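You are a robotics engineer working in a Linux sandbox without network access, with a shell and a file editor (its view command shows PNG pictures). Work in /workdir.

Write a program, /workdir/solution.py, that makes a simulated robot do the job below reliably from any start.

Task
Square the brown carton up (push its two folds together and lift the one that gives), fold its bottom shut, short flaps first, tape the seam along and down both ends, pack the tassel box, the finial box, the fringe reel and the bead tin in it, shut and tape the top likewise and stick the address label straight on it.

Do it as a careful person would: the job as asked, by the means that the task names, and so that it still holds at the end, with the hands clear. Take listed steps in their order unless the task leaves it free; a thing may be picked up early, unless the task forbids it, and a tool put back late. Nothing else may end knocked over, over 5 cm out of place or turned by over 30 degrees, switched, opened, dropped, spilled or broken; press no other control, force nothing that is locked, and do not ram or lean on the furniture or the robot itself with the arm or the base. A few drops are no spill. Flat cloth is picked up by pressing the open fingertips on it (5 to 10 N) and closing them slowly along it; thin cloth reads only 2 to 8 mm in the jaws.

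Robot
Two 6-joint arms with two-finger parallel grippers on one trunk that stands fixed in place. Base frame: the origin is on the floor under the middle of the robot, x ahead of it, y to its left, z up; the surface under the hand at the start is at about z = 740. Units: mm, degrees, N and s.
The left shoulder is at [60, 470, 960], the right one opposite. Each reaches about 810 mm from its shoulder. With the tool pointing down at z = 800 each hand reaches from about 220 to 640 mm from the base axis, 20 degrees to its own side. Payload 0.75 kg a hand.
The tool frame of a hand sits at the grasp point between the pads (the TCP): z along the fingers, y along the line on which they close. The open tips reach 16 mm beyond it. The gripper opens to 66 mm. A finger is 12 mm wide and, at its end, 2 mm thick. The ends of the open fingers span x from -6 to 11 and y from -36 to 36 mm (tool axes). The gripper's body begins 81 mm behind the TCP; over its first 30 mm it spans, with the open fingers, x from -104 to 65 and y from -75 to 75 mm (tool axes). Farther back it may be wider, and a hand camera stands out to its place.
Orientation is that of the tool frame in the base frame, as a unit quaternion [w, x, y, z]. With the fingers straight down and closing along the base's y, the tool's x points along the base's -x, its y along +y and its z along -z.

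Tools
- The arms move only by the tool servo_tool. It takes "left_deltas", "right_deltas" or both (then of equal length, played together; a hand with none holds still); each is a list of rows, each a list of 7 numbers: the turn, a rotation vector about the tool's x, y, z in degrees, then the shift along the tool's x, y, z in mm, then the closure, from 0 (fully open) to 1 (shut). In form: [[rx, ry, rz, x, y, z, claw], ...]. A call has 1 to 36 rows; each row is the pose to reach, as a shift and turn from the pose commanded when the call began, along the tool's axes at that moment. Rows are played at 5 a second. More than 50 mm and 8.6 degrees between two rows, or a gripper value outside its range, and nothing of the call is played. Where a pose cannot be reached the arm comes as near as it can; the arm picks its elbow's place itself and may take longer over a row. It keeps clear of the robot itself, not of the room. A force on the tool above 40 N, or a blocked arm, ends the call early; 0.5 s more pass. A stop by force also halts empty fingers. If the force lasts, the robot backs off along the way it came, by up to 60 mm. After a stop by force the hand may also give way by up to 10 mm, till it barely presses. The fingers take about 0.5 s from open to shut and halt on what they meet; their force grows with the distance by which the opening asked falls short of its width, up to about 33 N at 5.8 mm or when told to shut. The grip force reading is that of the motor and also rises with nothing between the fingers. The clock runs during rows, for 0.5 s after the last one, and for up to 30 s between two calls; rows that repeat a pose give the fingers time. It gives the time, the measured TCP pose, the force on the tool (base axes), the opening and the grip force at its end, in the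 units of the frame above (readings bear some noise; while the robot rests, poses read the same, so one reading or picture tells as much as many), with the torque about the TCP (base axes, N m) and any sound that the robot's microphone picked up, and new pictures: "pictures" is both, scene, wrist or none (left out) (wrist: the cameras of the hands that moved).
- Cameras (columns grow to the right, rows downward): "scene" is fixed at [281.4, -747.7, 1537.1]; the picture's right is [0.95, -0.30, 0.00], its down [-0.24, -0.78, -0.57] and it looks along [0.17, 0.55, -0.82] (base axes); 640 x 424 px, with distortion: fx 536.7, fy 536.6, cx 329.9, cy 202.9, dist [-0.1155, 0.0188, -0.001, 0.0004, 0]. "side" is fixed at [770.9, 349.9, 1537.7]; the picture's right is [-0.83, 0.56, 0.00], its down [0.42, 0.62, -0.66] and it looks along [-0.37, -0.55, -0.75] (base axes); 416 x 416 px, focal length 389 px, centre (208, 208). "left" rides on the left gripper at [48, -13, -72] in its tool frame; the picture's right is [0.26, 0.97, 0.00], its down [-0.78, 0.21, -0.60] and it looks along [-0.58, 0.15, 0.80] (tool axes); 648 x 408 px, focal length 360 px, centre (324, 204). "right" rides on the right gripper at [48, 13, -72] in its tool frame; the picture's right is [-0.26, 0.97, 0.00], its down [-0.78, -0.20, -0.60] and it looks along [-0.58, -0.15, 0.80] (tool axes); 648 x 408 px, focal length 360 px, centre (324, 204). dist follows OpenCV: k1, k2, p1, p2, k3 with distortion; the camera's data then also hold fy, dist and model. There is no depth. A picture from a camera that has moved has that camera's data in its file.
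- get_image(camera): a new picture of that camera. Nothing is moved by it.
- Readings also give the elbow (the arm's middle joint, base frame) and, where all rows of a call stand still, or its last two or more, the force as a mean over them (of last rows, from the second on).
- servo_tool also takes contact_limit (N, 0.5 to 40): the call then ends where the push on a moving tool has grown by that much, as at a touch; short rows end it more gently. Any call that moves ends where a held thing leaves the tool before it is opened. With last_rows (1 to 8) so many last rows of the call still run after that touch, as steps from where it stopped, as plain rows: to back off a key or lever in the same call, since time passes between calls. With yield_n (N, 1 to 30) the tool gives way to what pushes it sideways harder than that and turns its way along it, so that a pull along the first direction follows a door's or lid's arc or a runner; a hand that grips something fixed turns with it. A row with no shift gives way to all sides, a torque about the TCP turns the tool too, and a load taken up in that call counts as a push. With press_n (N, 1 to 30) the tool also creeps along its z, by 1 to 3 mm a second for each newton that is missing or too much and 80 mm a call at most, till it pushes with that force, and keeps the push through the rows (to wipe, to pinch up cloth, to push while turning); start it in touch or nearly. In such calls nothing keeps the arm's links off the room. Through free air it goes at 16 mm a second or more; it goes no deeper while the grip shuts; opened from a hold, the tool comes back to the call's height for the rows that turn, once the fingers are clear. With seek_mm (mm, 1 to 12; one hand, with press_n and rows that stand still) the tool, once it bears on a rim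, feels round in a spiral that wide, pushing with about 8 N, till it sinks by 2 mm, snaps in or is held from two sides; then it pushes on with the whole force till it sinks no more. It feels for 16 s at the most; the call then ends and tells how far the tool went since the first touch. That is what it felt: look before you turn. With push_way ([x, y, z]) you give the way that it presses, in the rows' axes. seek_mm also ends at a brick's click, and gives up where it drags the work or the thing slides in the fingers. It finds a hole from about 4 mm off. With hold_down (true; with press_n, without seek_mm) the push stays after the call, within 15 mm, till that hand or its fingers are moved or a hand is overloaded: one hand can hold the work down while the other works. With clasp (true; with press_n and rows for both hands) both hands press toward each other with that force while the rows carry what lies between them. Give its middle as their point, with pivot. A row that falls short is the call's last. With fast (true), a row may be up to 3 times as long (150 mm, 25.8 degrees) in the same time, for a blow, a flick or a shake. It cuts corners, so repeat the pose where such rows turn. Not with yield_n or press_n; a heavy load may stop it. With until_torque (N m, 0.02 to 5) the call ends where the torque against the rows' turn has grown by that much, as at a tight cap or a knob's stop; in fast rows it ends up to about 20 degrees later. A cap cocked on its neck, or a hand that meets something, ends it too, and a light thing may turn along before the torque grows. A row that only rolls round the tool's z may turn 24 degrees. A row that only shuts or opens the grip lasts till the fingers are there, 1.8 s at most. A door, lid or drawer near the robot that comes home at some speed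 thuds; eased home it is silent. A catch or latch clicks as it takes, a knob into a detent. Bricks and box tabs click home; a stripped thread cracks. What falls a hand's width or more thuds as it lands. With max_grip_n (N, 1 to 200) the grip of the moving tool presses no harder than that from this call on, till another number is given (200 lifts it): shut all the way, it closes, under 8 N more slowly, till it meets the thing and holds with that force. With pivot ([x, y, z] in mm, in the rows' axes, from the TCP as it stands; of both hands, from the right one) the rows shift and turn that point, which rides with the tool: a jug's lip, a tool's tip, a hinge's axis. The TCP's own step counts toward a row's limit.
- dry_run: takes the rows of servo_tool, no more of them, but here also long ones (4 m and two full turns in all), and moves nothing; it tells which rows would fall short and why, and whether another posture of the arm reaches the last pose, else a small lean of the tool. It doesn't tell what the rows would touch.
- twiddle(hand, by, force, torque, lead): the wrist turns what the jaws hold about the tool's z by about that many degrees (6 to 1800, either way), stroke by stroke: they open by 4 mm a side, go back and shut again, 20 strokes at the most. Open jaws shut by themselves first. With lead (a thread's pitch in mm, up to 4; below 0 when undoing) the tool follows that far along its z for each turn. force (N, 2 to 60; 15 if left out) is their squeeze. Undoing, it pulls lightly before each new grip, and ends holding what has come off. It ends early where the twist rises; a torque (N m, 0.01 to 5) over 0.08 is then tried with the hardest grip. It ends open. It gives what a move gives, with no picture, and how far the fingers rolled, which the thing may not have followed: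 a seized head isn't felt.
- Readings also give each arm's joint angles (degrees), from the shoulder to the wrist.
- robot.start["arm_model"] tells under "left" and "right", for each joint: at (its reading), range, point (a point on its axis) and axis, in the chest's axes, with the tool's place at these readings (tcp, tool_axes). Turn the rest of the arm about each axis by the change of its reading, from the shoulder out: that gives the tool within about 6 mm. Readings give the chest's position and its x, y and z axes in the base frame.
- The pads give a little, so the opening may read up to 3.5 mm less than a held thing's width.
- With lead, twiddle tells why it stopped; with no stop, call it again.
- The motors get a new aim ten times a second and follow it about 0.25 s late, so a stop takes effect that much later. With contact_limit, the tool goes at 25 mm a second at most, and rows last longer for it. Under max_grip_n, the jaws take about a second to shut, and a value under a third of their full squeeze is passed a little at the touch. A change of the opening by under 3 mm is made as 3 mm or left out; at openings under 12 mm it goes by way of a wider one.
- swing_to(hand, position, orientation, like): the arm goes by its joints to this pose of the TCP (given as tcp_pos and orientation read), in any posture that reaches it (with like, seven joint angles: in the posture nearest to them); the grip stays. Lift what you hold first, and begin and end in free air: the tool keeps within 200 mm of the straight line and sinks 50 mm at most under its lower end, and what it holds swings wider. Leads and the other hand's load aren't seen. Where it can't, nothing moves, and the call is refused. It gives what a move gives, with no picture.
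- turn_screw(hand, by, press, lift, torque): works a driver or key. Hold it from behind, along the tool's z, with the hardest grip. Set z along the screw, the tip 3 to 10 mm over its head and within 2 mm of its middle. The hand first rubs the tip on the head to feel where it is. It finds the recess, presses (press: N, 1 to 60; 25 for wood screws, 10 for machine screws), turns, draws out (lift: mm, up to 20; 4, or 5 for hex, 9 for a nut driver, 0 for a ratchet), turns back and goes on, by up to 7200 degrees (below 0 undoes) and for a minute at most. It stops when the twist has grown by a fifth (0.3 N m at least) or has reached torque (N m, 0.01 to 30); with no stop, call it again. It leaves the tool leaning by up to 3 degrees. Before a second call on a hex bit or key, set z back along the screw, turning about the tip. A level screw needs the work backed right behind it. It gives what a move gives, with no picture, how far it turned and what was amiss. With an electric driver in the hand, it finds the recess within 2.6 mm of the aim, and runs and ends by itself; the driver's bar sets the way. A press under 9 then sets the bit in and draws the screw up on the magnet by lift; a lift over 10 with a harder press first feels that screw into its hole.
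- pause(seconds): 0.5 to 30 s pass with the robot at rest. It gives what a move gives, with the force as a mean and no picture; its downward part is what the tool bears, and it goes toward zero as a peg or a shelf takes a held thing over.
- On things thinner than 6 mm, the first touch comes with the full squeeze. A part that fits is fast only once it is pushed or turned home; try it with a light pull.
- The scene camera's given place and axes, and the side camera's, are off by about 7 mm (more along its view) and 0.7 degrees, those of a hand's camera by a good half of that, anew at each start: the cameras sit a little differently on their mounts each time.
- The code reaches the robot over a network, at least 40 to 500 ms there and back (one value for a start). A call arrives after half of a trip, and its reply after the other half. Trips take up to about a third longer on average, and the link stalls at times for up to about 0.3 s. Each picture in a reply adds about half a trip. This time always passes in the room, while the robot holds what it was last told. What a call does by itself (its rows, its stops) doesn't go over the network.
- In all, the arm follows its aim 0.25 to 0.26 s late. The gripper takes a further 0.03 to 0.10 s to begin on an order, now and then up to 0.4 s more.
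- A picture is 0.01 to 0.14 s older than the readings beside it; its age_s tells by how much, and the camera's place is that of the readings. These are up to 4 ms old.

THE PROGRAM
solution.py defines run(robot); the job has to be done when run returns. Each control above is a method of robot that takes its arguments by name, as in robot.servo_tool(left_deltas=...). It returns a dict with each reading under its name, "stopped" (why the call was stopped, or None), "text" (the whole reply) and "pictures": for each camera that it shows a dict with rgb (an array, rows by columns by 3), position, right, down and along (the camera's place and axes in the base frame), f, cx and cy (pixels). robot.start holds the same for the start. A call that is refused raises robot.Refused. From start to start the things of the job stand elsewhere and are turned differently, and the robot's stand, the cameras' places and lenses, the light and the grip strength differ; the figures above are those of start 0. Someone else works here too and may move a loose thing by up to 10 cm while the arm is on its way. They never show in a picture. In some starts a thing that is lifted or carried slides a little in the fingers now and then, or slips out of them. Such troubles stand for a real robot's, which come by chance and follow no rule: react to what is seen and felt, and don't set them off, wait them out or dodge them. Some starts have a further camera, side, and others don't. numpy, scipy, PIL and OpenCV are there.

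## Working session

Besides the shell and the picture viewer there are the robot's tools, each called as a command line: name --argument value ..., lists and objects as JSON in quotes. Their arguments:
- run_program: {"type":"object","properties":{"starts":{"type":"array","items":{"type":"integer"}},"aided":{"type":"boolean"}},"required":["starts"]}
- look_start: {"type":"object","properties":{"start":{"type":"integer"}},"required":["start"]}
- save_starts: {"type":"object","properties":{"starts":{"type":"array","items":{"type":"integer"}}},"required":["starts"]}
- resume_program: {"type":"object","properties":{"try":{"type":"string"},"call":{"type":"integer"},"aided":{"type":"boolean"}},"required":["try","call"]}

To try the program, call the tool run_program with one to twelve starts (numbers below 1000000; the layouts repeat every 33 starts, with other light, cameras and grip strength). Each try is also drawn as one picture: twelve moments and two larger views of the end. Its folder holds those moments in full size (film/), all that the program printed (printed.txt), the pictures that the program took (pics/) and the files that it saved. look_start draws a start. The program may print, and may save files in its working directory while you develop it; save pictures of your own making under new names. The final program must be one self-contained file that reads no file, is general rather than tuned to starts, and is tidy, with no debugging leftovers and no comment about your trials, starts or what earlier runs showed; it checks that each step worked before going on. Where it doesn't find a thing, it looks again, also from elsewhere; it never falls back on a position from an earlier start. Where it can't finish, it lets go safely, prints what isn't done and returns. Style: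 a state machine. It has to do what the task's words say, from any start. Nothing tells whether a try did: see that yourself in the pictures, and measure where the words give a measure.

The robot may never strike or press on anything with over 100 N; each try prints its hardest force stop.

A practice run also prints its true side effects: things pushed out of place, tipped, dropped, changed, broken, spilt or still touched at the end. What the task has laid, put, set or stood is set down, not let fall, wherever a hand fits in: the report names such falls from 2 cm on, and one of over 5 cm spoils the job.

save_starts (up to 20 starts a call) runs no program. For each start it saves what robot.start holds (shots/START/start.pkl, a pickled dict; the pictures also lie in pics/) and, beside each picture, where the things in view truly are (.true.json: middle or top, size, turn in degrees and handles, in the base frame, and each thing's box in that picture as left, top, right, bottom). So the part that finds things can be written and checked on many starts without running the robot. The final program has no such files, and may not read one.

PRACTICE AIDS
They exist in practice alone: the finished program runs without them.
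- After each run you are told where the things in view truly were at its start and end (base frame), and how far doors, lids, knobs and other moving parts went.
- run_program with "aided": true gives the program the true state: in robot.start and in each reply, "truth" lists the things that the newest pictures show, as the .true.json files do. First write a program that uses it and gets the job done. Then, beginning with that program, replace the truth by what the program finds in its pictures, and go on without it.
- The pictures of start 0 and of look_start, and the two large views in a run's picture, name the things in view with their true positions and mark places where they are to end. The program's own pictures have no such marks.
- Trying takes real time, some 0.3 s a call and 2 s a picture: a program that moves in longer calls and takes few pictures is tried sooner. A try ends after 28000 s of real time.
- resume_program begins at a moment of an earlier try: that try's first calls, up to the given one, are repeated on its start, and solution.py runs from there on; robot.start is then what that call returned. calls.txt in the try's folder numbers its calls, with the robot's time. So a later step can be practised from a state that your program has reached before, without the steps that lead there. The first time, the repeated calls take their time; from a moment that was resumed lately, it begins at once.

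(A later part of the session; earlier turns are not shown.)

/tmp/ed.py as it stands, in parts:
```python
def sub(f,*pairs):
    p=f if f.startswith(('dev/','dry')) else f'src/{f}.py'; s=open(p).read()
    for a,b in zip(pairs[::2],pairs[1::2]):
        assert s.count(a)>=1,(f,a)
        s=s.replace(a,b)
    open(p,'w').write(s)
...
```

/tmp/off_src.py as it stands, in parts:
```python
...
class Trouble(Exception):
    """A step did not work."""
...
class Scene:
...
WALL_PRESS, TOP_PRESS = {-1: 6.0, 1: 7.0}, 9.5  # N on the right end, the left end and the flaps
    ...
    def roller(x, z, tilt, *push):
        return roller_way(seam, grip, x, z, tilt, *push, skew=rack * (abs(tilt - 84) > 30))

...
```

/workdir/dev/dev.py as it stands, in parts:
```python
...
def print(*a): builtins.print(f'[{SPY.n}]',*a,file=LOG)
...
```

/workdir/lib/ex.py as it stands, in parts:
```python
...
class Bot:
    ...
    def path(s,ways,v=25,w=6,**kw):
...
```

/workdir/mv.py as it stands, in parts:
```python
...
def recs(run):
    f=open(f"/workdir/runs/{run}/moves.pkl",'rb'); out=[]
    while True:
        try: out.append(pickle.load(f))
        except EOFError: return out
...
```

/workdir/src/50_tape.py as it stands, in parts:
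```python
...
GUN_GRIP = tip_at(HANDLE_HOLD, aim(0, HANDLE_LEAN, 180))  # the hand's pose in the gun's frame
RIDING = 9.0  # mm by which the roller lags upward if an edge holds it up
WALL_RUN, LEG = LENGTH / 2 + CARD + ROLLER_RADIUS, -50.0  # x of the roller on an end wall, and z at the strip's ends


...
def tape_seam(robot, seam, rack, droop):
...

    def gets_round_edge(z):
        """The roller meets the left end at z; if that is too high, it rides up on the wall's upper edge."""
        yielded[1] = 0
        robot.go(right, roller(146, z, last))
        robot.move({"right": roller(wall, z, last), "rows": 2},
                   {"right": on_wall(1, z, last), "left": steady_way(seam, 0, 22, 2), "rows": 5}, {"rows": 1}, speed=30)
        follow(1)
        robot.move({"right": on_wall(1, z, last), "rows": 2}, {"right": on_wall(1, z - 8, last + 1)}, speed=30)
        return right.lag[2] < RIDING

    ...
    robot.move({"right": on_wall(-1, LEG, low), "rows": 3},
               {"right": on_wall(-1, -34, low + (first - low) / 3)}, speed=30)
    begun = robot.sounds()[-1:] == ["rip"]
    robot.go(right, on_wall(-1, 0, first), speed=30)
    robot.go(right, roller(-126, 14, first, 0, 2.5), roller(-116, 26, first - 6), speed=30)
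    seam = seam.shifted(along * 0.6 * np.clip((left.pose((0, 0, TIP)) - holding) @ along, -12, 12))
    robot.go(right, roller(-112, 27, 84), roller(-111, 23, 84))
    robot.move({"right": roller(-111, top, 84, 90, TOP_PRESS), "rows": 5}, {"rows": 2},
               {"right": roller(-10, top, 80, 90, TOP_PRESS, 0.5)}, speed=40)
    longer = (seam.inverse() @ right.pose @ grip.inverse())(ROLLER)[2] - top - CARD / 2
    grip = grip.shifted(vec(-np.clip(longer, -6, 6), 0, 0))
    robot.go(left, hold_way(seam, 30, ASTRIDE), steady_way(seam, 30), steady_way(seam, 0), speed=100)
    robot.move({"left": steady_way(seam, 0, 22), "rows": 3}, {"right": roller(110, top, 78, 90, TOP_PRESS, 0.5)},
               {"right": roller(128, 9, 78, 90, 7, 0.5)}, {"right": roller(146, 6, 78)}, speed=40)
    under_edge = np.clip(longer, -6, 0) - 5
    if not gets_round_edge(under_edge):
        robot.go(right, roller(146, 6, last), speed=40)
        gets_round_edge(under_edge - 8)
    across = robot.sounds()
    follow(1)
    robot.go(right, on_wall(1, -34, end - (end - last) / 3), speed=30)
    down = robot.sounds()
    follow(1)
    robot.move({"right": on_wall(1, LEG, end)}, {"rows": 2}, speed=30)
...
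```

View /workdir/runs/098_start211/film.png

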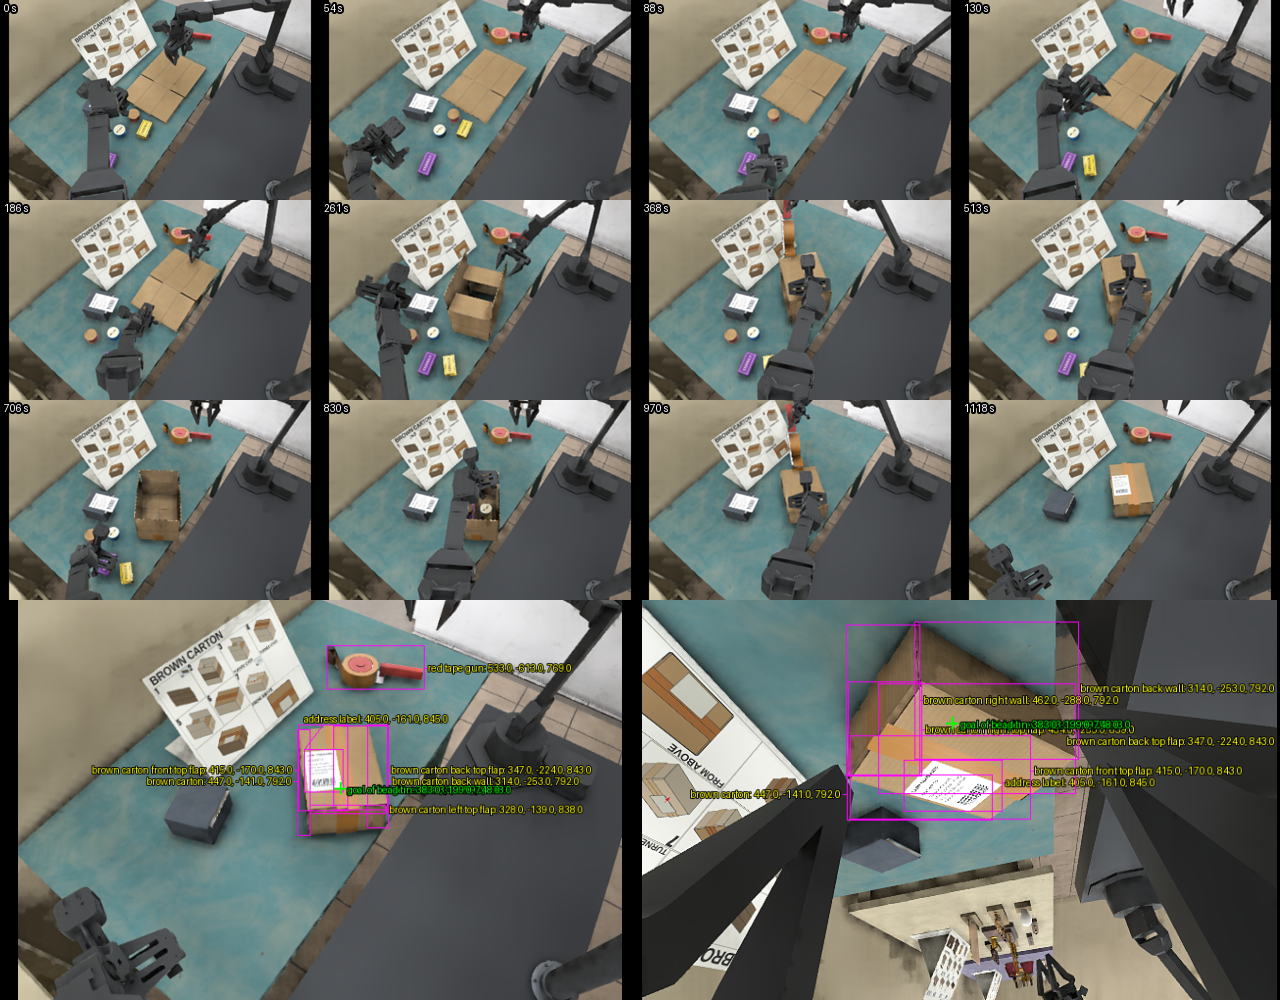

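```bash
cd /workdir && cat src/85_job.py
```

```text
# ---------------------------------------------------------------- the job

FOLD_PUSH = 17.0  # N at the first try
STARTED = 10.0  # degrees between the walls, from which a light push opens them further
SQUARED = 60.0  # degrees between the walls, from which the clasp does the rest
DROOPS = (2, 2, 4, 0)  # degrees of the gun in the fingers that each strip on a seam allows for
TRIES = 4  # at a step
DRAGS = 6  # of the flat carton
MOST_TROUBLES = 12


class Job:
    """A state machine. A state acts, checks and names the next state; after a trouble it comes again."""

    def __init__(self, link):
        self.robot = Robot(link)
        self.scene = Scene(self.robot)
        self.table = self.plan = self.gun_home = self.gun_level = self.hold = self.picked_at = self.label_grip = None
        self.doubts = []  # the looks that the carton may have since it was handled
        self.shots = []  # the last pictures of it
        self.packed = {}  # the height of each good in the carton
        self.snags = []  # the places at which a good could not be taken
        self.gun_out = False
        self.tries = Counter()
        self.begin("bottom")

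    def begin(self, end):
        self.end = end  # of the carton, which is to be closed next
        self.short, self.rests = 0, dict.fromkeys(HANDS, 0)  # the angles of its short flaps and of each hand's long one
        self.level = False  # the short flaps are taken to lie low enough for the long ones
        self.unbroken = False  # a strip of tape has been heard to run all the way

    def run(self):
        state, troubles = self.survey, 0
        try:
            while state:
                try:
                    state = state()
                except Trouble as why:
                    print(f"{state.__name__}: {why}")
                    troubles += 1
                    if troubles > MOST_TROUBLES:
                        raise GiveUp("too much has gone wrong")
                    self.recover()
        except GiveUp as why:
            print(f"Not done: the job from the step '{state.__name__}' at the carton's {self.end} on ({why}).")
            self.withdraw()

    def attempt(self, step, most=TRIES):
        self.tries[step, self.end] += 1
        if self.tries[step, self.end] > most:
            raise GiveUp(f"cannot {step}")
        return self.tries[step, self.end]

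    def recover(self):
        """Backs both hands out of whatever they were doing."""
        robot = self.robot
        for arm in robot.arms.values():
            if not arm.held and arm.gap > arm.gap_goal + 8:
                with suppress(Trouble):
                    let_go(robot, arm, OPENING)
        back = {name: Way(arm.pose @ Pose((0, 0, -20))) for name, arm in robot.arms.items()
                if arm.pose.p[2] < 985 or robot.clearance(arm, arm.read) < 50}
        if back:
            with suppress(Trouble):
                robot.move(back, speed=60)
        for arm in robot.arms.values():
            with suppress(Trouble):
                rise = min(1000 - arm.pose.p[2], 200)
                robot.go(arm, *(arm.hover(arm.goal, share * rise) for share in (0.3, 0.6, 1)), speed=100)
                robot.swing(arm, arm.read)

    def withdraw(self):
        """Puts down what is held and takes the hands away."""
        for _ in range(3):
            self.recover()
            with suppress(Trouble):
                if self.holding():
                    self.set_aside()
                if self.holding_gun():
                    self.lay_gun_down()
                break
        for arm in self.robot.arms.values():
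            with suppress(Trouble):
                if not arm.held:
                    stand_by(self.robot, arm)

    # The carton

    def carton(self):
        """The carton; the free hands look at it anew if it has been handled."""
        if self.doubts:
            robot, middle = self.robot, np.vstack(self.scene["carton"].parts()).mean(0)
            free = [arm for arm in robot.arms.values() if not arm.busy]
            self.shots = []
            if len(free) == 1:
                self.shots += look_from(robot, **{free[0].name: carton_view(robot, free[0], middle, -50, 130, 420)})
            self.shots += look_from(robot, **{arm.name: carton_view(robot, arm, middle) for arm in free})
            if not self.scene.see("carton", self.shots, self.doubts):
                self.shots = self.scene.search("carton", self.doubts)
            self.doubts = []
        return self.scene["carton"]

    def expect(self, place, *looks):
        self.scene.note("carton", Thing(looks[0], *place[:3]))
        self.doubts = list(looks)

    def standing(self, shut=False):
        """The standing carton's look, with the long flaps shut or at rest."""
        return standing_look(self.end, self.short, *((90, 90) if shut else self.rests.values()))

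    def stance(self):
        carton = self.carton()
        return stance_of(carton.look.up, *carton.values[:4])

    def is_at(self, place, within):
        return (np.abs(self.carton().values[:3] - place) <= within).all()

    def is_shut(self):
        seam = seam_of(self.stance())
        shut = is_shut(self.shots[-1], seam)
        self.scene.see("carton", self.shots, [self.standing(shut)])
        return shut

    def bring_to(self, place, within=(14, 14, 6)):
        """Slides the standing carton to a place."""
        while not self.is_at(place, within):
            self.attempt("slide the carton", 10)
            look, start = self.carton().look, self.stance()
            self.doubts = [look]
            slide_carton(self.robot, start, stance_of(self.end, *place))
            self.expect(place, look)

    # The goods

    def holding(self):
        return self.hold is not None and self.hold.arm.held > 0 and not self.holding_gun()

    def fetch(self, name):
        def hover(place):
            hold = self.hold = hold_for(self.scene, name, place)
            stand_by(self.robot, self.robot.other(hold.arm))
            if hold.best_ease(place) > CRAMPED and all(place.apart(snag)[0] > 10 for snag in self.snags):
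                hold.hover(place)
                return hold.arm
            self.attempt(f"slide the {name} clear")
            clear = self.plan.way_out(name, place, self.table)
            hold.slide(place, clear)
            self.scene.note(name, hold.thing_at(clear))
            return hover(clear)

        if not self.holding():
            self.picked_at = self.scene.approach(name, hover)
            try:
                self.hold.pick(self.picked_at)
            except Snag:
                self.snags.append(self.picked_at)
                raise

    @contextmanager
    def carrying(self):
        """The good that is held is no thing on the table, unless it slips: then it is taken to lie under the hand."""
        hold = self.hold
        self.scene.forget(hold.name)
        try:
            yield
        except Slip:
            self.scene.note(hold.name, hold.thing_at(Pose(hold.arm.pose.p, self.picked_at.R)))
            raise

    def set_aside(self):
        """Puts the good that is held where the work leaves it alone, or back if that has not worked.

        The right hand only hands it on.
        """
        hold = self.hold
        hold.tries += 1
        place = self.plan.parking(hold, self.picked_at.p, self.table) if hold.tries % 2 else self.picked_at
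        with self.carrying():
            hold.put(place)
        self.scene.note(hold.name, hold.thing_at(place))
        if hold.tries > 1:
            self.scene.confirm([name for name in GOODS if name not in self.packed])

    # The tape gun

    def holding_gun(self):
        return self.robot.right.held == HANDLE_WIDTH

    def fetch_gun(self):
        robot, scene = self.robot, self.scene
        gun = scene.approach("tape gun", lambda place: hover_over_gun(robot, place))
        self.gun_home, self.gun_out = self.gun_home or scene["tape gun"], True
        self.gun_level = feel_handle(robot, gun) * UP
        take_gun(robot, gun.shifted(self.gun_level))
        scene.forget("tape gun")

    def lay_gun_down(self):
        self.scene.forget("tape gun")
        return_gun(self.robot, self.gun_home.place.shifted(self.gun_level))
        self.scene.note("tape gun", self.gun_home)
        self.gun_out = False

    # The label

    def label_left_behind(self, shots):
        feeder = self.scene["label"]
        label = locate(shots, [feeder.look], self.scene.others("label"), feeder.values)
        return label is not None and label.place.apart(feeder.place)[0] < 20

    # The states

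    def survey(self):
        self.attempt("make out the things on the table", 2)
        robot, scene = self.robot, self.scene
        for arm in robot.arms.values():
            robot.swing(arm, arm.read)
        shots = look_round(robot)
        for name, thing in calibrate(shots, list(robot.arms.values())).items():
            scene.note(name, thing)
        for name in LOOKS:
            if name not in scene.things:
                scene.search(name)
        self.table = table_in(shots, scene.things.values())
        return self.make_room

    def make_room(self):
        """Sets aside the goods that are in the way."""
        self.carton()
        self.plan = plan = Plan(self.scene)
        plan.choose_opening()
        if not self.holding() and not plan.in_the_way():
            self.scene.confirm(GOODS)
        names = [name for name in plan.in_the_way() if self.tries[f"set the {name} aside", self.end] < TRIES]
        if not self.holding() and not names:
            return self.draw_near
        name = self.hold.name if self.holding() else names[0]
        self.attempt(f"set the {name} aside", 2 * TRIES)
        self.fetch(name)
        self.set_aside()
        return self.make_room

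    def draw_near(self):
        """Draws the flat carton to where both hands can open it."""
        if self.doubts:
            return self.make_room
        carton, plan = self.carton(), self.plan
        if not plan.drag or self.tries["drag the carton", self.end] == DRAGS:
            return self.square_up
        self.attempt("drag the carton", DRAGS)
        self.doubts = [carton.look]
        self.expect(drag_carton(self.robot, carton.values[:3], plan.drag), lying_look(FLAT, 1))
        return self.draw_near

    def square_up(self):
        carton = self.carton()
        wall = carton.values[3]
        if wall > SQUARED:
            return self.stand_up
        if wall < STARTED:
            tries = self.attempt("make the folds give", 6)
            self.doubts = looks = [lying_look(angle, 8) for angle in (20, 4)]
            start_folds(self.robot, carton.place, max(wall, FLAT), min(FOLD_PUSH + 4 * (tries - 1), 32))
        else:
            self.attempt("square the carton up")
            self.doubts = looks = [lying_look(angle, 10) for angle in (74, 45, 20)]
            square_carton(self.robot, carton.place, wall)
        self.expect(carton.values, *looks)
        return self.square_up

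    def stand_up(self):
        """The clasp also makes the carton truly square."""
        carton = self.carton()
        slant = abs(carton.values[3] - 90)
        if carton.look.up == "bottom" and slant < 10 and self.is_at(STANDING_PLACE, (25, 25, 12)):
            return self.fold_short
        if carton.look.up == "side" and carton.values[3] < SQUARED:
            return self.square_up
        self.attempt("stand the carton on its top", 6)
        start = self.stance()
        self.doubts = looks = [self.standing(), lying_look(74, 10)]
        wide = 25 + 55 * np.tan(np.radians(slant))
        turn_carton(self.robot, start, stance_of("bottom", *STANDING_PLACE), (0, 180), (20, -15), wide)
        self.expect(STANDING_PLACE, *looks)
        return self.stand_up

    def fold_short(self):
        tries = self.attempt("fold the short flaps", 5)
        limp = self.end == "bottom" and not self.short
        if not limp:
            self.bring_to(STANDING_PLACE if self.end == "bottom" else PACKING_PLACE, (25, 25, 12))
        elif abs(self.carton().values[3] - 90) > 10 or not self.is_at(STANDING_PLACE, (25, 25, 12)):
            return self.stand_up
        place, seam = self.carton().values[:3], seam_of(self.stance())
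        self.doubts = [self.standing(), *[standing_look("bottom", 0, 0, 0, 115)] * limp]
        if fold_short_flaps(self.robot, seam, limp, (0, -5, 5)[(tries - 1) % 3]):
            self.doubts[0] = standing_look(self.end, 90, 0, 0)
            if self.is_at(place, (25, 25, 12)):
                self.short, self.level = 90, True
                return self.fold_long
        return self.fold_short

    def fold_long(self):
        if not self.level and not any(self.rests.values()):
            return self.fold_short
        self.attempt("fold the long flaps", 6)
        if self.doubts:
            self.doubts = [self.standing()]
        self.bring_to(self.plan.closing, (9, 9, 4))
        place, seam = self.carton().values[:3], seam_of(self.stance())
        self.doubts, self.level = [self.standing()], False
        fold_long_flaps(self.robot, seam, self.rests)
        self.expect(place + FOLD_DRIFT, self.standing(shut=True), self.standing())
        return self.tape

    def tape(self):
        """The left hand holds the long flaps down till the tape does."""
        if not self.robot.left.busy:
            return self.put_gun_back
        self.attempt("get at the seam", 7)
        if not self.is_shut():
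            raise Trouble("the long flaps are not shut")
        seam, rack = seam_of(self.stance()), np.clip(0.8 * (90 - self.carton().values[3]), -3, 3)
        if None in wall_tilts(self.robot.right, seam):
            raise Trouble("the seam is out of the gun's reach")
        self.doubts = [self.standing(shut=True), self.standing()]
        self.fetch_gun()
        droop = DROOPS[self.attempt("tape the seam", len(DROOPS)) - 1]
        self.unbroken |= tape_seam(self.robot, seam, rack, droop)
        return self.put_gun_back

    def put_gun_back(self):
        if self.gun_out:
            self.attempt("put the tape gun back", 6)
            stand_by(self.robot, self.robot.left)
            if not self.holding_gun():
                self.fetch_gun()
            self.lay_gun_down()
        self.doubts = [self.standing(shut=True), self.standing()]
        return self.check_tape

    def check_tape(self):
        """The strip has to show all the way; unless it was also heard to run unbroken, more of them are laid."""
        if not self.is_shut():
            return self.fold_long
        robot, seam, strips = self.robot, seam_of(self.stance()), self.tries["tape the seam", self.end]
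        end_view = carton_view(robot, robot.right, seam((-60, 0, 0)), 90, 280, 220)
        share = tape_share(self.shots + look_from(robot, right=end_view), seam)
        whole = share == 1 and (self.unbroken or strips > 2)
        if whole or strips >= len(DROOPS):
            if not whole:
                print(f"Not done: the tape on the carton's {self.end} is not whole.")
            return self.turn_over if self.end == "bottom" else self.peel_label
        self.bring_to(self.plan.closing + FOLD_DRIFT, (12, 12, 4))
        hold_down(robot, seam_of(self.stance()))
        self.doubts = [self.standing(shut=True)]
        return self.tape

    def turn_over(self):
        """The carton's outline is much the same whichever side is up, so the tape has to tell."""
        def tape_seen(look):
            fits = self.scene.see("carton", self.shots, [look])
            return fits and tape_share(self.shots, pose_of(self.stance()) @ BOTTOM_SEAM)

        place = self.plan.turning
        looks = [standing_look("top", 0, 0, 0), lying_look(90, 2, 90), self.standing(shut=True)]
        if self.doubts:
            self.carton()
            self.scene.see("carton", self.shots, [max(looks, key=lambda look: min(tape_seen(look), 0.5))])
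        if self.carton().look.up == "top":
            self.begin("top")
            return self.pack
        self.attempt("turn the carton over")
        if self.carton().look.up == "bottom":
            self.bring_to(place, (20, 20, 6))
        start, self.doubts = self.stance(), looks
        turn_carton(self.robot, start, stance_of("top", *place), range(-30, 31, 10), (0, 25))
        self.expect(place, *looks)
        return self.turn_over

    def pack(self):
        for name in GOODS:
            if name not in self.packed:
                self.attempt(f"pack the {name}", 5)
                if self.holding() and not self.is_at(PACKING_PLACE, (15, 15, 8)):
                    self.set_aside()
                self.bring_to(PACKING_PLACE, (15, 15, 8))
                stance = self.stance()
                self.fetch(name)
                if not self.hold.fit_to_stow:
                    self.set_aside()
                    return self.pack
                self.doubts = [self.standing()]
                self.hold.tries += 1
                with self.carrying():
                    stow(self.hold, stance, self.packed)
                self.packed[name] = self.hold.look.size[2]
                return self.pack
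        return self.fold_short

    def peel_label(self):
        robot, scene, self.hold = self.robot, self.scene, None
        spot = seam_of(self.stance()) @ LABEL_SPOT
        label = scene.approach("label", lambda place: hover_over_label(robot, place)).shifted(LABEL[2] * UP)
        self.label_grip, before, ease = label_grip(robot, label, spot)
        aside = self.plan.closing - (0, 50, 0)
        crowded = ease < 9 and self.carton().values[1] > aside[1] + 20
        if crowded and self.plan.clearance(zones_at(aside, *CLOSING_ZONES)) > 5:
            self.bring_to(aside)
            return self.peel_label
        self.attempt("peel the label off")
        take_label(robot, label, self.label_grip, before)
        return self.lay_label

    def lay_label(self):
        self.attempt("stick the label on")
        spot = seam_of(self.stance()) @ LABEL_SPOT
        shot, held = show_label(self.robot, spot, self.label_grip)
        if not held and self.label_left_behind([shot]):
            self.robot.left.empty()
            return self.peel_label
        self.doubts = [self.standing(shut=True)]
        stick_label(self.robot, spot, self.label_grip)
        return self.check_label

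    def check_label(self):
        robot, spot = self.robot, seam_of(self.stance()) @ LABEL_SPOT
        self.attempt("find the label")
        looks, expected = [sheet_look(spot.p[2])], (*spot.p[:2], spot.yaw)
        label = locate(self.shots, looks, (), expected)
        label = label or locate(look_from(robot, left=overview(robot, robot.left, spot.p)), looks, (), expected)
        if label and np.linalg.norm(label.values[:2] - spot.p[:2]) < 60:
            askew = abs(wrap(label.values[2] - spot.yaw, 90))
            print("The job is done." if askew < 5 else f"Not done: the label is {askew:.0f} degrees askew.")
            return self.withdraw
        if self.label_left_behind(look_from(robot, left=overview(robot, robot.left, self.scene["label"].values))):
            return self.peel_label
        raise GiveUp("the label is neither on the carton nor on its feeder")


def run(robot):
    Job(robot).run()
```

```bash
cd /workdir && grep -l "tape_seam False" runs/0{77,79,8*,9*}_*/log.txt | while read f; do echo "$f: $(grep -c 'tape_seam False' $f)"; done; echo; grep -c "tape_seam True" runs/0{77,79,8*,9*}_*/log.txt | awk -F: '{s+=$2} END {print s}'; cat dev/snd.py | head -30; cat mv.py
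```

```text
runs/077_start57/log.txt: 3
runs/079_start23/log.txt: 1
runs/079_start35/log.txt: 4
runs/079_start64/log.txt: 1
runs/081_start49/log.txt: 1
runs/081_start66/log.txt: 1
runs/081_start67/log.txt: 1
runs/081_start77/log.txt: 2
runs/084_start85/log.txt: 4
runs/084_start97/log.txt: 1
runs/085_start109/log.txt: 1
runs/085_start110/log.txt: 1
runs/087_start118/log.txt: 2
runs/092_start152/log.txt: 1
runs/092_start153/log.txt: 1
runs/092_start159/log.txt: 1
runs/093_start170/log.txt: 1
runs/094_start174/log.txt: 1
runs/094_start179/log.txt: 3
runs/094_start184/log.txt: 1
runs/096_start197/log.txt: 1
runs/096_start200/log.txt: 1
runs/096_start203/log.txt: 2
runs/098_start211/log.txt: 1

322
import glob,sys,re
for d in sorted(glob.glob('/workdir/runs/'+sys.argv[1])):
    L=[(int(l[1:l.index(']')]),l.strip()) for l in open(d+'/log.txt') if l.startswith('[')]; a=0
    for n,l in L:
        if 'feel_handle' in l and '!' not in l: a=n; fh=float(l.split()[-1])
        if re.search(r'tape_seam (True|False)',l) and (len(sys.argv)>2 or 'False' in l):
            snd=' '.join(f'{k-n}'+''.join(w[0] for w in x.split('heard: ')[1].split("'")[0].split(', ')) for k,x in L if a<k<=n and 'heard' in x)
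            sh=[x.split()[-1][:4] for k,x in L if k>n and 'tape_share' in x][:1]
            print(d.split('/')[-1],n,l.split()[-1][0],f'fh{fh:.1f}',snd,*sh)
# mv.py RUNDIR first last [hands]: the recorded moves
import sys,pickle,glob,numpy as np
np.set_printoptions(precision=0,suppress=True,linewidth=200)
def recs(run):
    f=open(f"/workdir/runs/{run}/moves.pkl",'rb'); out=[]
    while True:
        try: out.append(pickle.load(f))
        except EOFError: return out
I=lambda v:' '.join(f'{x:.0f}' for x in v)
if __name__=='__main__':
    a,b=map(int,sys.argv[2:4]); H=sys.argv[4] if len(sys.argv)>4 else 'lr'
    for r in recs(sys.argv[1]):
        if r[0]=='move' and a<=r[1]<=b:
            print(r[1],r[2][-1][:9] if r[2] else '',*(f"| {h[0]} {I(d['tip'])} lag {I(d['lag'])} F {I(d['F'])} g{d['gap']:.1f}" for h,d in r[4].items() if h[0] in H))
```

```bash
cd /workdir && python3 dev/snd.py '08[4-9]_*'; python3 dev/snd.py '09*'; cat > dev/t30.py <<'E'
# lags of the right hand at each call of tape_seam, over many runs: largest horizontal lag and gap per run of the seam
import sys,glob,numpy as np
sys.path.insert(0,'/workdir'); from mv import recs
rows=[]
for d in sorted(glob.glob('/workdir/runs/0[89]*_start*')):
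    if int(d.split('/')[-1][:3])<84: continue
    try: R=recs(d.split('/')[-1])
    except Exception: continue
    cur=[]
    for r in R:
        if r[0]!='move': continue
        if r[2] and r[2][-1]=='tape_seam' or (r[2] and 'tape_seam' in r[2]): cur.append(r)
        elif cur:
            L=[np.hypot(*x[4]['right']['lag'][:2]) for x in cur]; G=[x[4]['right']['gap'] for x in cur]
            rows.append((max(L),d.split('/')[-1],cur[0][1],' '.join(f'{l:.0f}' for l in L),max(G))); cur=[]
rows.sort(reverse=True)
print(len(rows))
for r in rows[:25]: print(*r[1:])
E
python3 dev/t30.py
```

```text
084_start85 137 F fh4.9 -12r -11r -8rrrr -6rrr -4r 0s 0.93
084_start85 188 F fh5.1 -12r -11r -8rrr -6rrr -4r 0s 0.93
084_start85 286 F fh4.8 -13r -12r -11r -8rr -6srrr -4r -2r 0s 1.0
084_start85 441 F fh5.1 -13r -12sr -11r -10r -8rr -7r -6rrr 0s 0.89
084_start97 141 F fh-1.9 -10r -8rrrr -6rrr -4r -3r -2r 0s 0.93
085_start109 315 F fh1.1 -13r -12sr -11r -8rr -6rrr -4r 0s 0.93
085_start110 153 F fh-2.2 -12r -11r -8rrrr -6rrr -4r -3r 0s 1.0
092_start152 309 F fh-2.1 -13r -11sr -10r -8rrrr -6rrr -4r -2r -1sr 0s 1.0
092_start153 147 F fh-3.4 -11r -8rrrr -6rrr -4r -2r 0s 1.0
092_start159 148 F fh-2.1 -12r -11r -10r -8rrr -6rrr -4r -3r 0s 1.0
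093_start170 331 F fh-3.6 -13r -12sr -10r -8rsr -6sr 0s 0.41
094_start174 337 F fh-2.5 -13r -12sr -11r -8rs -6rr -3r 0s 0.48
094_start179 169 F fh-1.2 -11r -8rrrr -6rrr -4r -2r 0s 1.0
094_start179 222 F fh-1.4 -10r -8rrrr -6rrr -4r -2r 0s 1.0
094_start179 275 F fh-1.3 -12r -11r -8rrrr -6sr 0s 1.0
094_start184 139 F fh5.6 -11r -10r -8rrrr -6rrr -4r -2rr 0s 1.0
096_start197 318 F fh-1.8 -13r -12sr -11r -10r -8rsr -6rrr -4r -2r -1r 0s 0.89
096_start200 168 F fh-2.8 -12r -11r -8rrrr -6rrr -4r -3r 0s 1.0
096_start203 158 F fh-2.8 -6rsr -4r -2r 0s 1.0
096_start203 225 F fh-3.7 -12r -11r -10rr -8rrr -6rrr 0s 1.0
098_start211 172 F fh-1.2 -11rs -10r 0s 1.0
258
098_start211 153 2 1 2 2 1 11 3 75 10 45 45 35 27 37 38 30 24 26 30 4 27.5
084_start85 475 2 3 6 4 6 2 1 6 6 3 2 7 24 24 30 2 23.9
093_start170 316 2 4 4 5 5 1 3 4 3 2 1 4 5 9 10 5 24.5
084_start85 426 1 2 5 4 8 1 2 5 6 2 2 6 4 6 10 1 23.1
084_start85 122 3 2 3 3 4 1 3 1 2 2 3 3 6 7 10 4 22.9
098_start217 127 2 1 0 4 4 9 1 4 3 2 1 2 3 5 6 4 22.6
084_start85 173 3 2 6 4 5 3 1 4 4 2 2 5 2 5 9 4 23.1
096_start198 317 2 3 3 4 9 2 2 2 1 1 2 1 3 3 4 4 22.1
084_start97 126 1 1 5 9 6 2 1 3 2 2 2 5 5 5 3 2 23.3
092_start152 345 0 2 4 8 5 1 2 1 1 2 3 9 5 2 3 1 23.9
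098_start214 299 1 0 1 4 9 1 1 2 2 2 2 2 3 4 4 3 22.0
094_start179 415 1 1 4 8 6 0 0 2 3 1 2 7 4 5 8 3 24.8
087_start134 299 1 3 3 4 8 1 2 2 3 2 2 1 3 3 4 3 22.3
094_start177 304 1 1 2 4 8 1 1 3 4 1 3 1 3 4 4 2 22.0
087_start118 171 1 1 8 7 7 1 3 7 7 3 1 3 5 7 4 4 23.1
087_start128 160 2 1 6 8 7 1 1 1 1 2 1 6 4 3 4 3 23.4
094_start184 175 1 4 6 8 7 1 1 1 2 1 3 2 5 8 4 4 23.1
092_start152 294 1 3 5 7 5 1 1 1 1 2 3 8 4 3 3 2 23.8
087_start128 315 2 1 6 8 6 2 2 3 3 1 2 6 4 4 3 1 23.4
087_start118 121 2 1 8 7 7 0 3 6 6 2 1 4 5 7 4 4 23.1
084_start106 300 1 3 3 6 5 1 2 2 1 1 2 3 5 8 4 4 23.2
084_start97 179 1 0 4 8 6 3 2 1 1 2 2 5 5 4 4 2 23.3
098_start205 296 0 2 2 5 5 1 1 1 2 2 1 2 2 8 6 2 23.0
096_start203 210 3 4 2 6 4 2 2 8 7 2 3 6 4 6 3 2 23.1
092_start153 188 1 1 5 7 5 1 1 2 2 1 1 4 4 8 4 1 23.4Traceback (most recent call last):
  File "/workdir/dev/snd.py", line 3, in <module>
    L=[(int(l[1:l.index(']')]),l.strip()) for l in open(d+'/log.txt') if l.startswith('[')]; a=0
                                                   ~~~~^^^^^^^^^^^^^^
FileNotFoundError: [Errno 2] No such file or directory: '/workdir/runs/086_start117/log.txt'
```

```bash
cd /workdir && cat dev/ed.py; python3 - <<'E'
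exec(open('dev/ed.py').read())
sub('50_tape','''RIDING = 9.0  # mm by which the roller lags upward if an edge holds it up
''','''RIDING = 9.0  # mm by which the roller lags upward if an edge holds it up
STUCK = 22.0  # mm by which it lags behind if it does not roll
''','''               {"right": roller(-10, top, 80, 90, TOP_PRESS, 0.5)}, speed=40)
''','''               {"right": roller(-10, top, 80, 90, TOP_PRESS, 0.5)}, speed=40)
    if -right.lag @ along > STUCK:
        raise Trouble("the tape gun does not roll along the seam")
''')
E
cat runs/098_start211/ck.txt | head -30; grep -n "busy" src/*.py | cut -c1-170; cat dev/dev.py | head -120
```

```text
def sub(f,*pairs):
    p=f if f.startswith(('dev/','dry')) else f'src/{f}.py'; s=open(p).read()
    for a,b in zip(pairs[::2],pairs[1::2]):
        assert s.count(a)>=1,(f,a)
        s=s.replace(a,b)
    open(p,'w').write(s)
def block(f,first,after,new):
    p=f if f.startswith(('dev/','dry')) else f'src/{f}.py'; s=open(p).read(); a=s.index(first); b=s.index(after,a+1) if after else len(s)
    open(p,'w').write(s[:a]+new+s[b:])
0 0.0 survey
23 34.8 make_room
35 73.1 make_room
46 91.6 make_room
57 112.7 make_room
61 118.3 draw_near
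64 126.1 draw_near
64 126.1 make_room
71 135.8 draw_near
74 143.2 draw_near
74 143.2 make_room
81 153.0 draw_near
81 153.0 square_up
87 174.7 square_up
97 198.8 square_up
100 202.7 stand_up
103 219.7 stand_up
106 227.6 fold_short
113 253.3 fold_long
130 308.0 tape
172 405.5 put_gun_back
179 425.8 check_tape
189 446.0 fold_long
206 504.5 tape
247 600.2 put_gun_back
254 620.4 check_tape
260 632.8 turn_over
273 676.2 turn_over
276 682.0 pack
292 727.5 pack
src/20_arms.py:170:    def busy(self):
src/39_scene.py:40:            if not arm.busy:
src/85_job.py:94:            free = [arm for arm in robot.arms.values() if not arm.busy]
src/85_job.py:318:        if not self.robot.left.busy:
# ---------------------------------------------------------------- dev wrapper (not part of the final program)
import pickle, glob, sys, traceback, builtins, time as _time
np.set_printoptions(precision=1,suppress=True,linewidth=200)
LOG=open('log.txt','a',buffering=1); REC=open('moves.pkl','ab',buffering=0)
def print(*a): builtins.print(f'[{SPY.n}]',*a,file=LOG)
TN={'label':'address label','carton':'brown carton','tape gun':'red tape gun',**{g:g for g in GOODS}}
STACK=[]; CFG=dict(fallback=False,stop=None,peek=True,calls=650,real=6000); T0=_time.time()
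class Spy:
    def __init__(s,r): s.r=r; s.start=r.start; s.Refused=r.Refused; s.n=s.moved=0; s.t=0; s.truth={}; s.when={}; s.see(r.start)
    def see(s,r):
        s.t=r.get('time',s.t)
        if r.get('pictures'):
            T={t['name']:t for t in r.get('truth',[])}; I=T.get('brown carton inside')
            if I and 'brown carton' not in T:
                x,y,z=I['top']; h=heading(I['yaw']+90)
                for z0,k,zf,tilt in ((828.5,45,742,0),(748,86.75,792,90),(921,-86.75,876,90)):
                    if abs(z-z0)<2.6: T['brown carton']=dict(centre=[x+k*h[0],y+k*h[1],zf],yaw=I['yaw'],tilt=tilt)
            for n,t in T.items(): s.truth[n]=t; s.when[n]=s.n
    def __getattr__(s,k):
        def f(**kw):
            s.n+=1
            if s.n>CFG['calls'] or _time.time()-T0>CFG['real']: print('LIMIT'); raise Stop
            try: r=getattr(s.r,k)(**kw)
            except s.Refused as e: print('   REFUSED',k,str(e)[:200]); raise
            s.see(r); s.last=r
            if k!='get_image': s.moved=s.n
            ex=[l for l in r['text'].split('\n') if not l.startswith(('time','left_','right_','chest','right joints','left joints','stops so far','taken'))]
            if ex: print('   !',STACK[-1:],[e[:150] for e in ex])
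            return r
        return f
    def fresh(s): return {n:t for n,t in s.truth.items() if s.when.get(n,1e9)>=s.moved}
def keyed(fn):
    f=globals()[fn]
    def g(*a):
        l=f(*a); l.key=(fn,*a); return l
    globals()[fn]=g
keyed('lying_look'); keyed('sheet_look'); keyed('standing_look')
for _n,_L in GOOD_LOOKS.items():
    for _i,_l in enumerate(_L): _l.key=('GL',_n,_i)
for _n,_l in LOOKS.items(): _l.key=('LOOKS',_n)
def look_of(k): return LOOKS[k[1]] if k[0]=='LOOKS' else GOOD_LOOKS[k[1]][k[2]] if k[0]=='GL' else globals()[k[0]](*k[1:])
class Pk(pickle.Pickler):
    def persistent_id(s,o):
        if isinstance(o,Look): return ('look',o.key)
        if isinstance(o,Spy): return ('spy',)
        if isinstance(o,Shot): return ('none',)
        if isinstance(o,type) and globals().get(o.__name__) is o and o.__module__==Pose.__module__: return ('cls',o.__name__)
class Unpk(pickle.Unpickler):
    def persistent_load(s,k): return look_of(k[1]) if k[0]=='look' else SPY if k[0]=='spy' else None if k[0]=='none' else globals()[k[1]]
def true_carton(T):
    "(kind, x, y, yaw, wall, upper flaps by name)"
    F=T.get('brown carton')
    if not F: return None
    now={''.join(w[0] for w in n[13:].replace(' flap','').split()):t['now'] for n,t in T.items() if 'now' in t and n.startswith('brown')}
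    wall=now.get('lw',now.get('rw',90)); yaw=wrap(F['yaw']+180-90)+90
    if F['tilt']<20: return 'lying',*F['centre'][:2],yaw,wall,now
    if abs(F['tilt']-90)>15: return 'tilted',*F['centre'][:2],yaw,wall,now
    end='bottom' if F['centre'][2]>835 else 'top'; c,s=cos_sin(wall)
    p=on_table(*F['centre'][:2],yaw)((-c*85,(s*85+1.75)*(1 if end=='top' else -1),0))
    return end,*p[:2].round(1).tolist(),yaw,wall,now
def say_carton(T):
    c=true_carton(T)
    return '? '+str(T.get('brown carton left wall',{}).get('now')) if not c else f'{c[0]} {c[1]:.0f} {c[2]:.0f} {c[3]:.0f} z{T["brown carton"]["centre"][2]:.0f} t{T["brown carton"]["tilt"]} '+' '.join(f'{k}={v:.0f}' for k,v in sorted(c[5].items()) if k not in('bw','rw'))
def true_thing(name,T):
    if name=='carton':
        c=true_carton(T)
        if not c or c[0]=='tilted': return None
        if c[0]=='lying': t=Thing(lying_look(c[4],1),*c[1:4]); return t
        e=c[0][0]; f=[c[5].get(k+e,45) for k in 'flbr']; t=Thing(standing_look(c[0],(f[1]+f[3])/2,f[0],f[2]),*c[1:4]); return t
    u=T.get(TN[name])
    return u and Thing(LOOKS[name],*u['centre'][:2],wrap(u['yaw']+90*(name=='label')) if len(LOOKS[name].yaws)>1 else 0)
def off_truth(name,thing,T):
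    u=true_thing(name,T)
    if not u or not thing: return u,None
    d=thing.values[:3]-u.values[:3]-(T.get('gauge') or {}).get('d',0); d[2]=wrap(d[2],180 if 'box' in name else 360)
    return u,d
_snap=snap
def snap(robot,arm):
    shot=_snap(robot,arm); shot.n=SPY.n; o=robot.other(arm); p=dict(SPY.last['pictures'][arm.name]); p.pop('rgb')
    pickle.dump(('shot',SPY.n,arm.name,arm.read,arm.errors.copy(),p,o.balls(o.read),SPY.fresh()),REC); return shot
_see=Scene.see
def see(s,name,shots,looks=None):
    exp=s[name].values.copy() if name in s.things else None; t0=_time.process_time()
    pickle.dump(('see',SPY.n,name,[h.n for h in shots],[l.key for l in looks or [LOOKS[name]]],exp,{n:(t.look.key,t.values.copy()) for n,t in s.things.items() if n!=name}),REC)
    ok=_see(s,name,shots,looks); T=SPY.fresh(); u,d=off_truth(name,s[name] if ok else None,T)
    print(f'   see {name}',s[name].values if ok else 'NOT FOUND','off',d,'TIPPED'*(ok and s[name].look.key[0]=='GL'),f'cpu{_time.process_time()-t0:.1f}',say_carton(T) if name=='carton' else '')
    if u and (d is None or np.abs(d).max()>9 or len(u.values)!=len(s[name].values)):
        print('   VISION FAIL',name,u.values)
        if CFG['fallback']: s.note(name,u); return True
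    return ok
Scene.see=see
_calibrate=calibrate
def calibrate(shots,arms):
    t0=_time.process_time(); seen=_calibrate(shots,arms)
    print(f'   calibrated cpu{_time.process_time()-t0:.0f}',{n:off_truth(n,t,SPY.truth)[1] for n,t in seen.items()}); pickle.dump({**{TN[n]:dict(centre=list(t.values[:2]),yaw=t.values[2]-{'carton':180,'label':90}.get(n,0)) for n,t in seen.items()},**SPY.truth},open('truth0.pkl','wb'))
    if 'brown carton' in SPY.truth: SPY.truth['gauge']=dict(d=off_truth('carton',seen['carton'],SPY.truth)[1])
    return seen
_move=Robot.move
def move(s,*legs,**kw):
    n0=SPY.n
    try: return _move(s,*legs,**kw)
    finally: pickle.dump(('move',SPY.n,tuple(STACK),sys._getframe(1).f_lineno,{h:dict(tip=a.pose((0,0,TIP)),goal=a.goal,lag=a.pose(a.point)-a.aimed(a.point),turn=rotvec_of(a.pose.R@a.aimed.R.T),F=a.force,push=a.push,gap=a.gap,q=a.read) for h,a in s.arms.items()}),REC)
Robot.move=move
def peek(tag):
    if CFG['peek']:
        for c in ('scene','side'):
            if c in SPY.start.get('pictures',{}) or CFG.get('side'): SPY.get_image(camera=c)
        print(f'   after {tag}:',say_carton(SPY.fresh()))
def traced(owner,fn,look=False):
    f=getattr(owner,fn) if owner else globals()[fn]
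    def g(*a,**k):
        STACK.append(fn)
        try: return f(*a,**k)
        finally:
            STACK.pop()
            if look: peek(fn)
    setattr(owner,fn,g) if owner else globals().__setitem__(fn,g)
for _f in 'drag_carton start_folds square_carton turn_carton slide_carton fold_short_flaps fold_long_flaps tape_seam stow take_label stick_label'.split(): traced(None,_f,True)
def with_shot(fn,opening):
    f=globals()[fn]
```

```bash
cd /workdir && python3 - <<'E'
exec(open('dev/ed.py').read())
sub('50_tape','''    if -right.lag @ along > STUCK:
        raise Trouble("the tape gun does not roll along the seam")
''','''    check_rolling()
''','''               {"right": roller(128, 9, 78, 90, 7, 0.5)}, {"right": roller(146, 6, 78)}, speed=40)
''','''               {"right": roller(128, 9, 78, 90, 7, 0.5)}, {"right": roller(146, 6, 78)}, speed=40)
    check_rolling()
''','''    def gets_round_edge(z):
''','''    def check_rolling():
        if -right.lag @ along > STUCK:
            raise Trouble("the tape gun does not roll along the seam")

    def gets_round_edge(z):
''')
E
sed -n 160,180p src/20_arms.py; echo "098_start211 130" > dev/resume.txt; ./mk.sh "CFG['peek']=False" "CFG['stop']='turn_over'"; sed -n 120,175p dev/dev.py
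```

```text
    @property
    def pose(self):
        return self.true_pose(self.read)

    @property
    def aimed(self):
        return self.true_pose(self.goal)

    @property
    def busy(self):
        return self.held > 0 or self.push.any()

    @property
    def lag(self):
        """How far the point at which the hand pushes lies from where it was sent."""
        return self.pose(self.point) - self.aimed(self.point)

    def command_for(self, q, trail, push):
        """The pose to ask for, so that the soft joints come to q and press with the push."""
        axes, points, tool = self.chain(q)
    f=globals()[fn]
    def g(robot,*a):
        r=f(robot,*a)
        if CFG['peek']:
            if opening: robot.set_gap(robot.left,OPENING)
            snap(robot,robot.right); snap(robot,robot.left); print('   extra shot after',fn)
        return r
    globals()[fn]=g
for _f in 'take_gun feel_handle return_gun hover_over_gun look_from hold_down'.split(): traced(None,_f)
for _f in 'hover pick put slide'.split(): traced(Hold,_f)
class Stop(Exception): pass
def told(fn):
    f=globals()[fn]
    def g(*a):
        r=f(*a); print('   ',fn,r); return r
    globals()[fn]=g
told('is_shut'); told('tape_share'); told('fold_short_flaps'); told('tape_seam'); told('feel_handle'); told('show_label')
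def stated(name):
    f=getattr(Job,name)
    def g(s):
        print(f'== {name} {s.end} t={SPY.t:.0f}')
        if CFG['stop'] in ((name,s.end),name): raise Stop
        Pk(open(f'ck{SPY.n}.pkl','wb')).dump((s,name,SPY.n,SPY.truth,SPY.when)); builtins.print(SPY.n,SPY.t,name,file=open('ck.txt','a'))
        return f(s)
    g.__name__=name; setattr(Job,name,g)
_names=[n for n in Job.__dict__]
for _n in _names[_names.index('survey'):]:
    if callable(getattr(Job,_n)) and not _n.startswith('_'): stated(_n)
def run(robot):
    global SPY
    SPY=Spy(robot)
    try:
        if robot.start.get('time',1)>0.5:
            C=[]
            for l in open('/workdir/dev/resume.txt'):
                r,n=l.split(); C+=[(abs(float(x.split()[1])-SPY.t),r,n) for x in open(f'/workdir/runs/{r}/ck.txt') if x.split()[0]==n]
            _,r,n=min(C); CFG['side']=bool(glob.glob(f'/workdir/runs/{r}/pics/*side.png'))
            job,name,SPY.n,SPY.truth,SPY.when=Unpk(open(f'/workdir/runs/{r}/ck{n}.pkl','rb')).load(); print('resumed',r,n); [a.__dict__.setdefault('greys',[]) for a in job.robot.arms.values()]
            for k,v in Job(type('L',(),{'start':pickle.load(open('/workdir/shots/0/start.pkl','rb'))})).__dict__.items(): job.__dict__.setdefault(k,v)
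            if isinstance(job.packed,list): job.packed={n:GOODS[n][2] for n in job.packed}
            if job.hold and not hasattr(job.hold,'look'): h=job.hold; h.look=LOOKS[h.name]; h.level=GOODS[h.name][2]-25
            if 'experiment' in globals(): return experiment(job)
            if CFG.get('relook'): job.doubts=job.doubts or [job.scene['carton'].look]
            job.survey=getattr(job,CFG.get('state',name))
        else: job=Job(SPY)
        job.run()
        print(f'END t={SPY.t:.0f}',say_carton(SPY.truth))
    except Stop: print('STOPPED')
    except Exception: print('CRASH',traceback.format_exc()[-900:])
```

resume_program --try "098_start211" --call 130

```text
start 211: the program ran to its end; ended at 585 s after 117 calls; force stops 0; side effects: none; picture: runs/099_start211/film.png
truly, at the start (base frame, mm): brown carton middle [443.0, -169.0, 742.0], turned -89.0 degrees; tassel box middle [393.0, 243.0, 755.0], turned -72.0 degrees; brown carton inside top [398.0, -169.0, 828.0], turned -89.0 degrees; finial box middle [361.0, 32.0, 757.0], turned -76.0 degrees; fringe reel middle [445.0, 4.0, 759.0], turned -127.0 degrees; bead tin middle [447.0, 101.0, 757.0], turned -93.0 degrees; address label middle [576.0, 50.0, 815.0], turned -71.0 degrees; brown carton front bottom flap middle [349.0, -170.0, 742.0], turned to 0.0 degrees (shut 90.0, open 0.0); brown carton left bottom flap middle [352.0, -135.0, 749.0], turned to 0.0 degrees (shut 90.0, open 0.0); brown carton back bottom flap middle [351.0, -340.0, 752.0], turned to 0.0 degrees (shut 90.0, open 0.0); brown carton left wall middle [442.0, -134.0, 749.0], turned to 2.0 degrees (shut 90.0, open 0.0); brown carton back wall middle [444.0, -339.0, 752.0], turned to 178.0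 degrees (shut 90.0, open 0.0); label feeder middle [601.0, 58.0, 777.0], turned -71.0 degrees; brown carton left top flap middle [532.0, -133.0, 749.0], turned to 0.0 degrees (shut 90.0, open 0.0); brown carton front top flap middle [536.0, -168.0, 742.0], turned to 0.0 degrees (shut 90.0, open 0.0); brown carton back top flap middle [538.0, -338.0, 752.0], turned to 0.0 degrees (shut 90.0, open 0.0)
truly, at the end (base frame, mm): brown carton middle [329.0, -220.0, 876.0], turned -45.0 degrees; tassel box middle [393.0, 243.0, 755.0], turned -72.0 degrees; brown carton inside top [390.0, -159.0, 921.0], turned -45.0 degrees; finial box middle [314.0, 196.0, 757.0], turned -45.0 degrees; fringe reel middle [534.0, 193.0, 759.0], turned -112.0 degrees; bead tin middle [462.0, 127.0, 757.0], turned -92.0 degrees; address label middle [576.0, 50.0, 815.0], turned -71.0 degrees; brown carton right bottom flap middle [443.0, -213.0, 923.0], turned to 90.4 degrees (shut 90.0, open 0.0); brown carton right wall middle [475.0, -242.0, 876.0], turned to 92.1 degrees (shut 90.0, open 0.0); brown carton front bottom flap middle [359.0, -190.0, 927.0], turned to 90.2 degrees (shut 90.0, open 0.0); brown carton left bottom flap middle [333.0, -100.0, 922.0], turned to 91.7 degrees (shut 90.0, open 0.0); brown carton left wall middle [301.0, -71.0, 876.0], turned to 92.1 degrees (shut 90.0, open 0.0); brown carton back bottom flap middle [416.0, -123.0, 927.0], turned to 90.3 degrees (shut 90.0, open 0.0); brown carton right top flap middle [474.0, -242.0, 787.0], turned to 0.1 degrees (shut 90.0, open 0.0); brown carton back wall middle [446.0, -92.0, 876.0], turned to 87.9 degrees (shut 90.0, open 0.0); red tape gun middle [531.0, -612.0, 769.0], turned 22.0 degrees
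truly, parts that move: brown carton front bottom flap turns from 90 (shut) to 0 (open) degrees: 0 at the start, 0 to 90.3 on the way, 90.2 at the end; brown carton left bottom flap turns from 90 (shut) to 0 (open) degrees: 0 at the start, 0 to 167.5 on the way, 91.7 at the end; brown carton back bottom flap turns from 90 (shut) to 0 (open) degrees: 0 at the start, 0 to 90.3 on the way, 90.3 at the end; brown carton left wall turns from 90 (shut) to 0 (open) degrees: 2 at the start, 2 to 135 on the way, 92.1 at the end; brown carton back wall turns from 90 (shut) to 0 (open) degrees: 178 at the start, 45 to 178 on the way, 87.9 at the end; brown carton left top flap turns from 90 (shut) to 0 (open) degrees: 0 at the start, -0.1 to 0 on the way, -0.1 at the end; brown carton front top flap turns from 90 (shut) to 0 (open) degrees: 0 at the start, 0 to 12.5 on the way, 1.1 at the end; brown carton back top flap turns from 90 (shut) to 0 (open) degrees: 0 at the start, -12 to 0.9 on the way, 0.2 at the end
```

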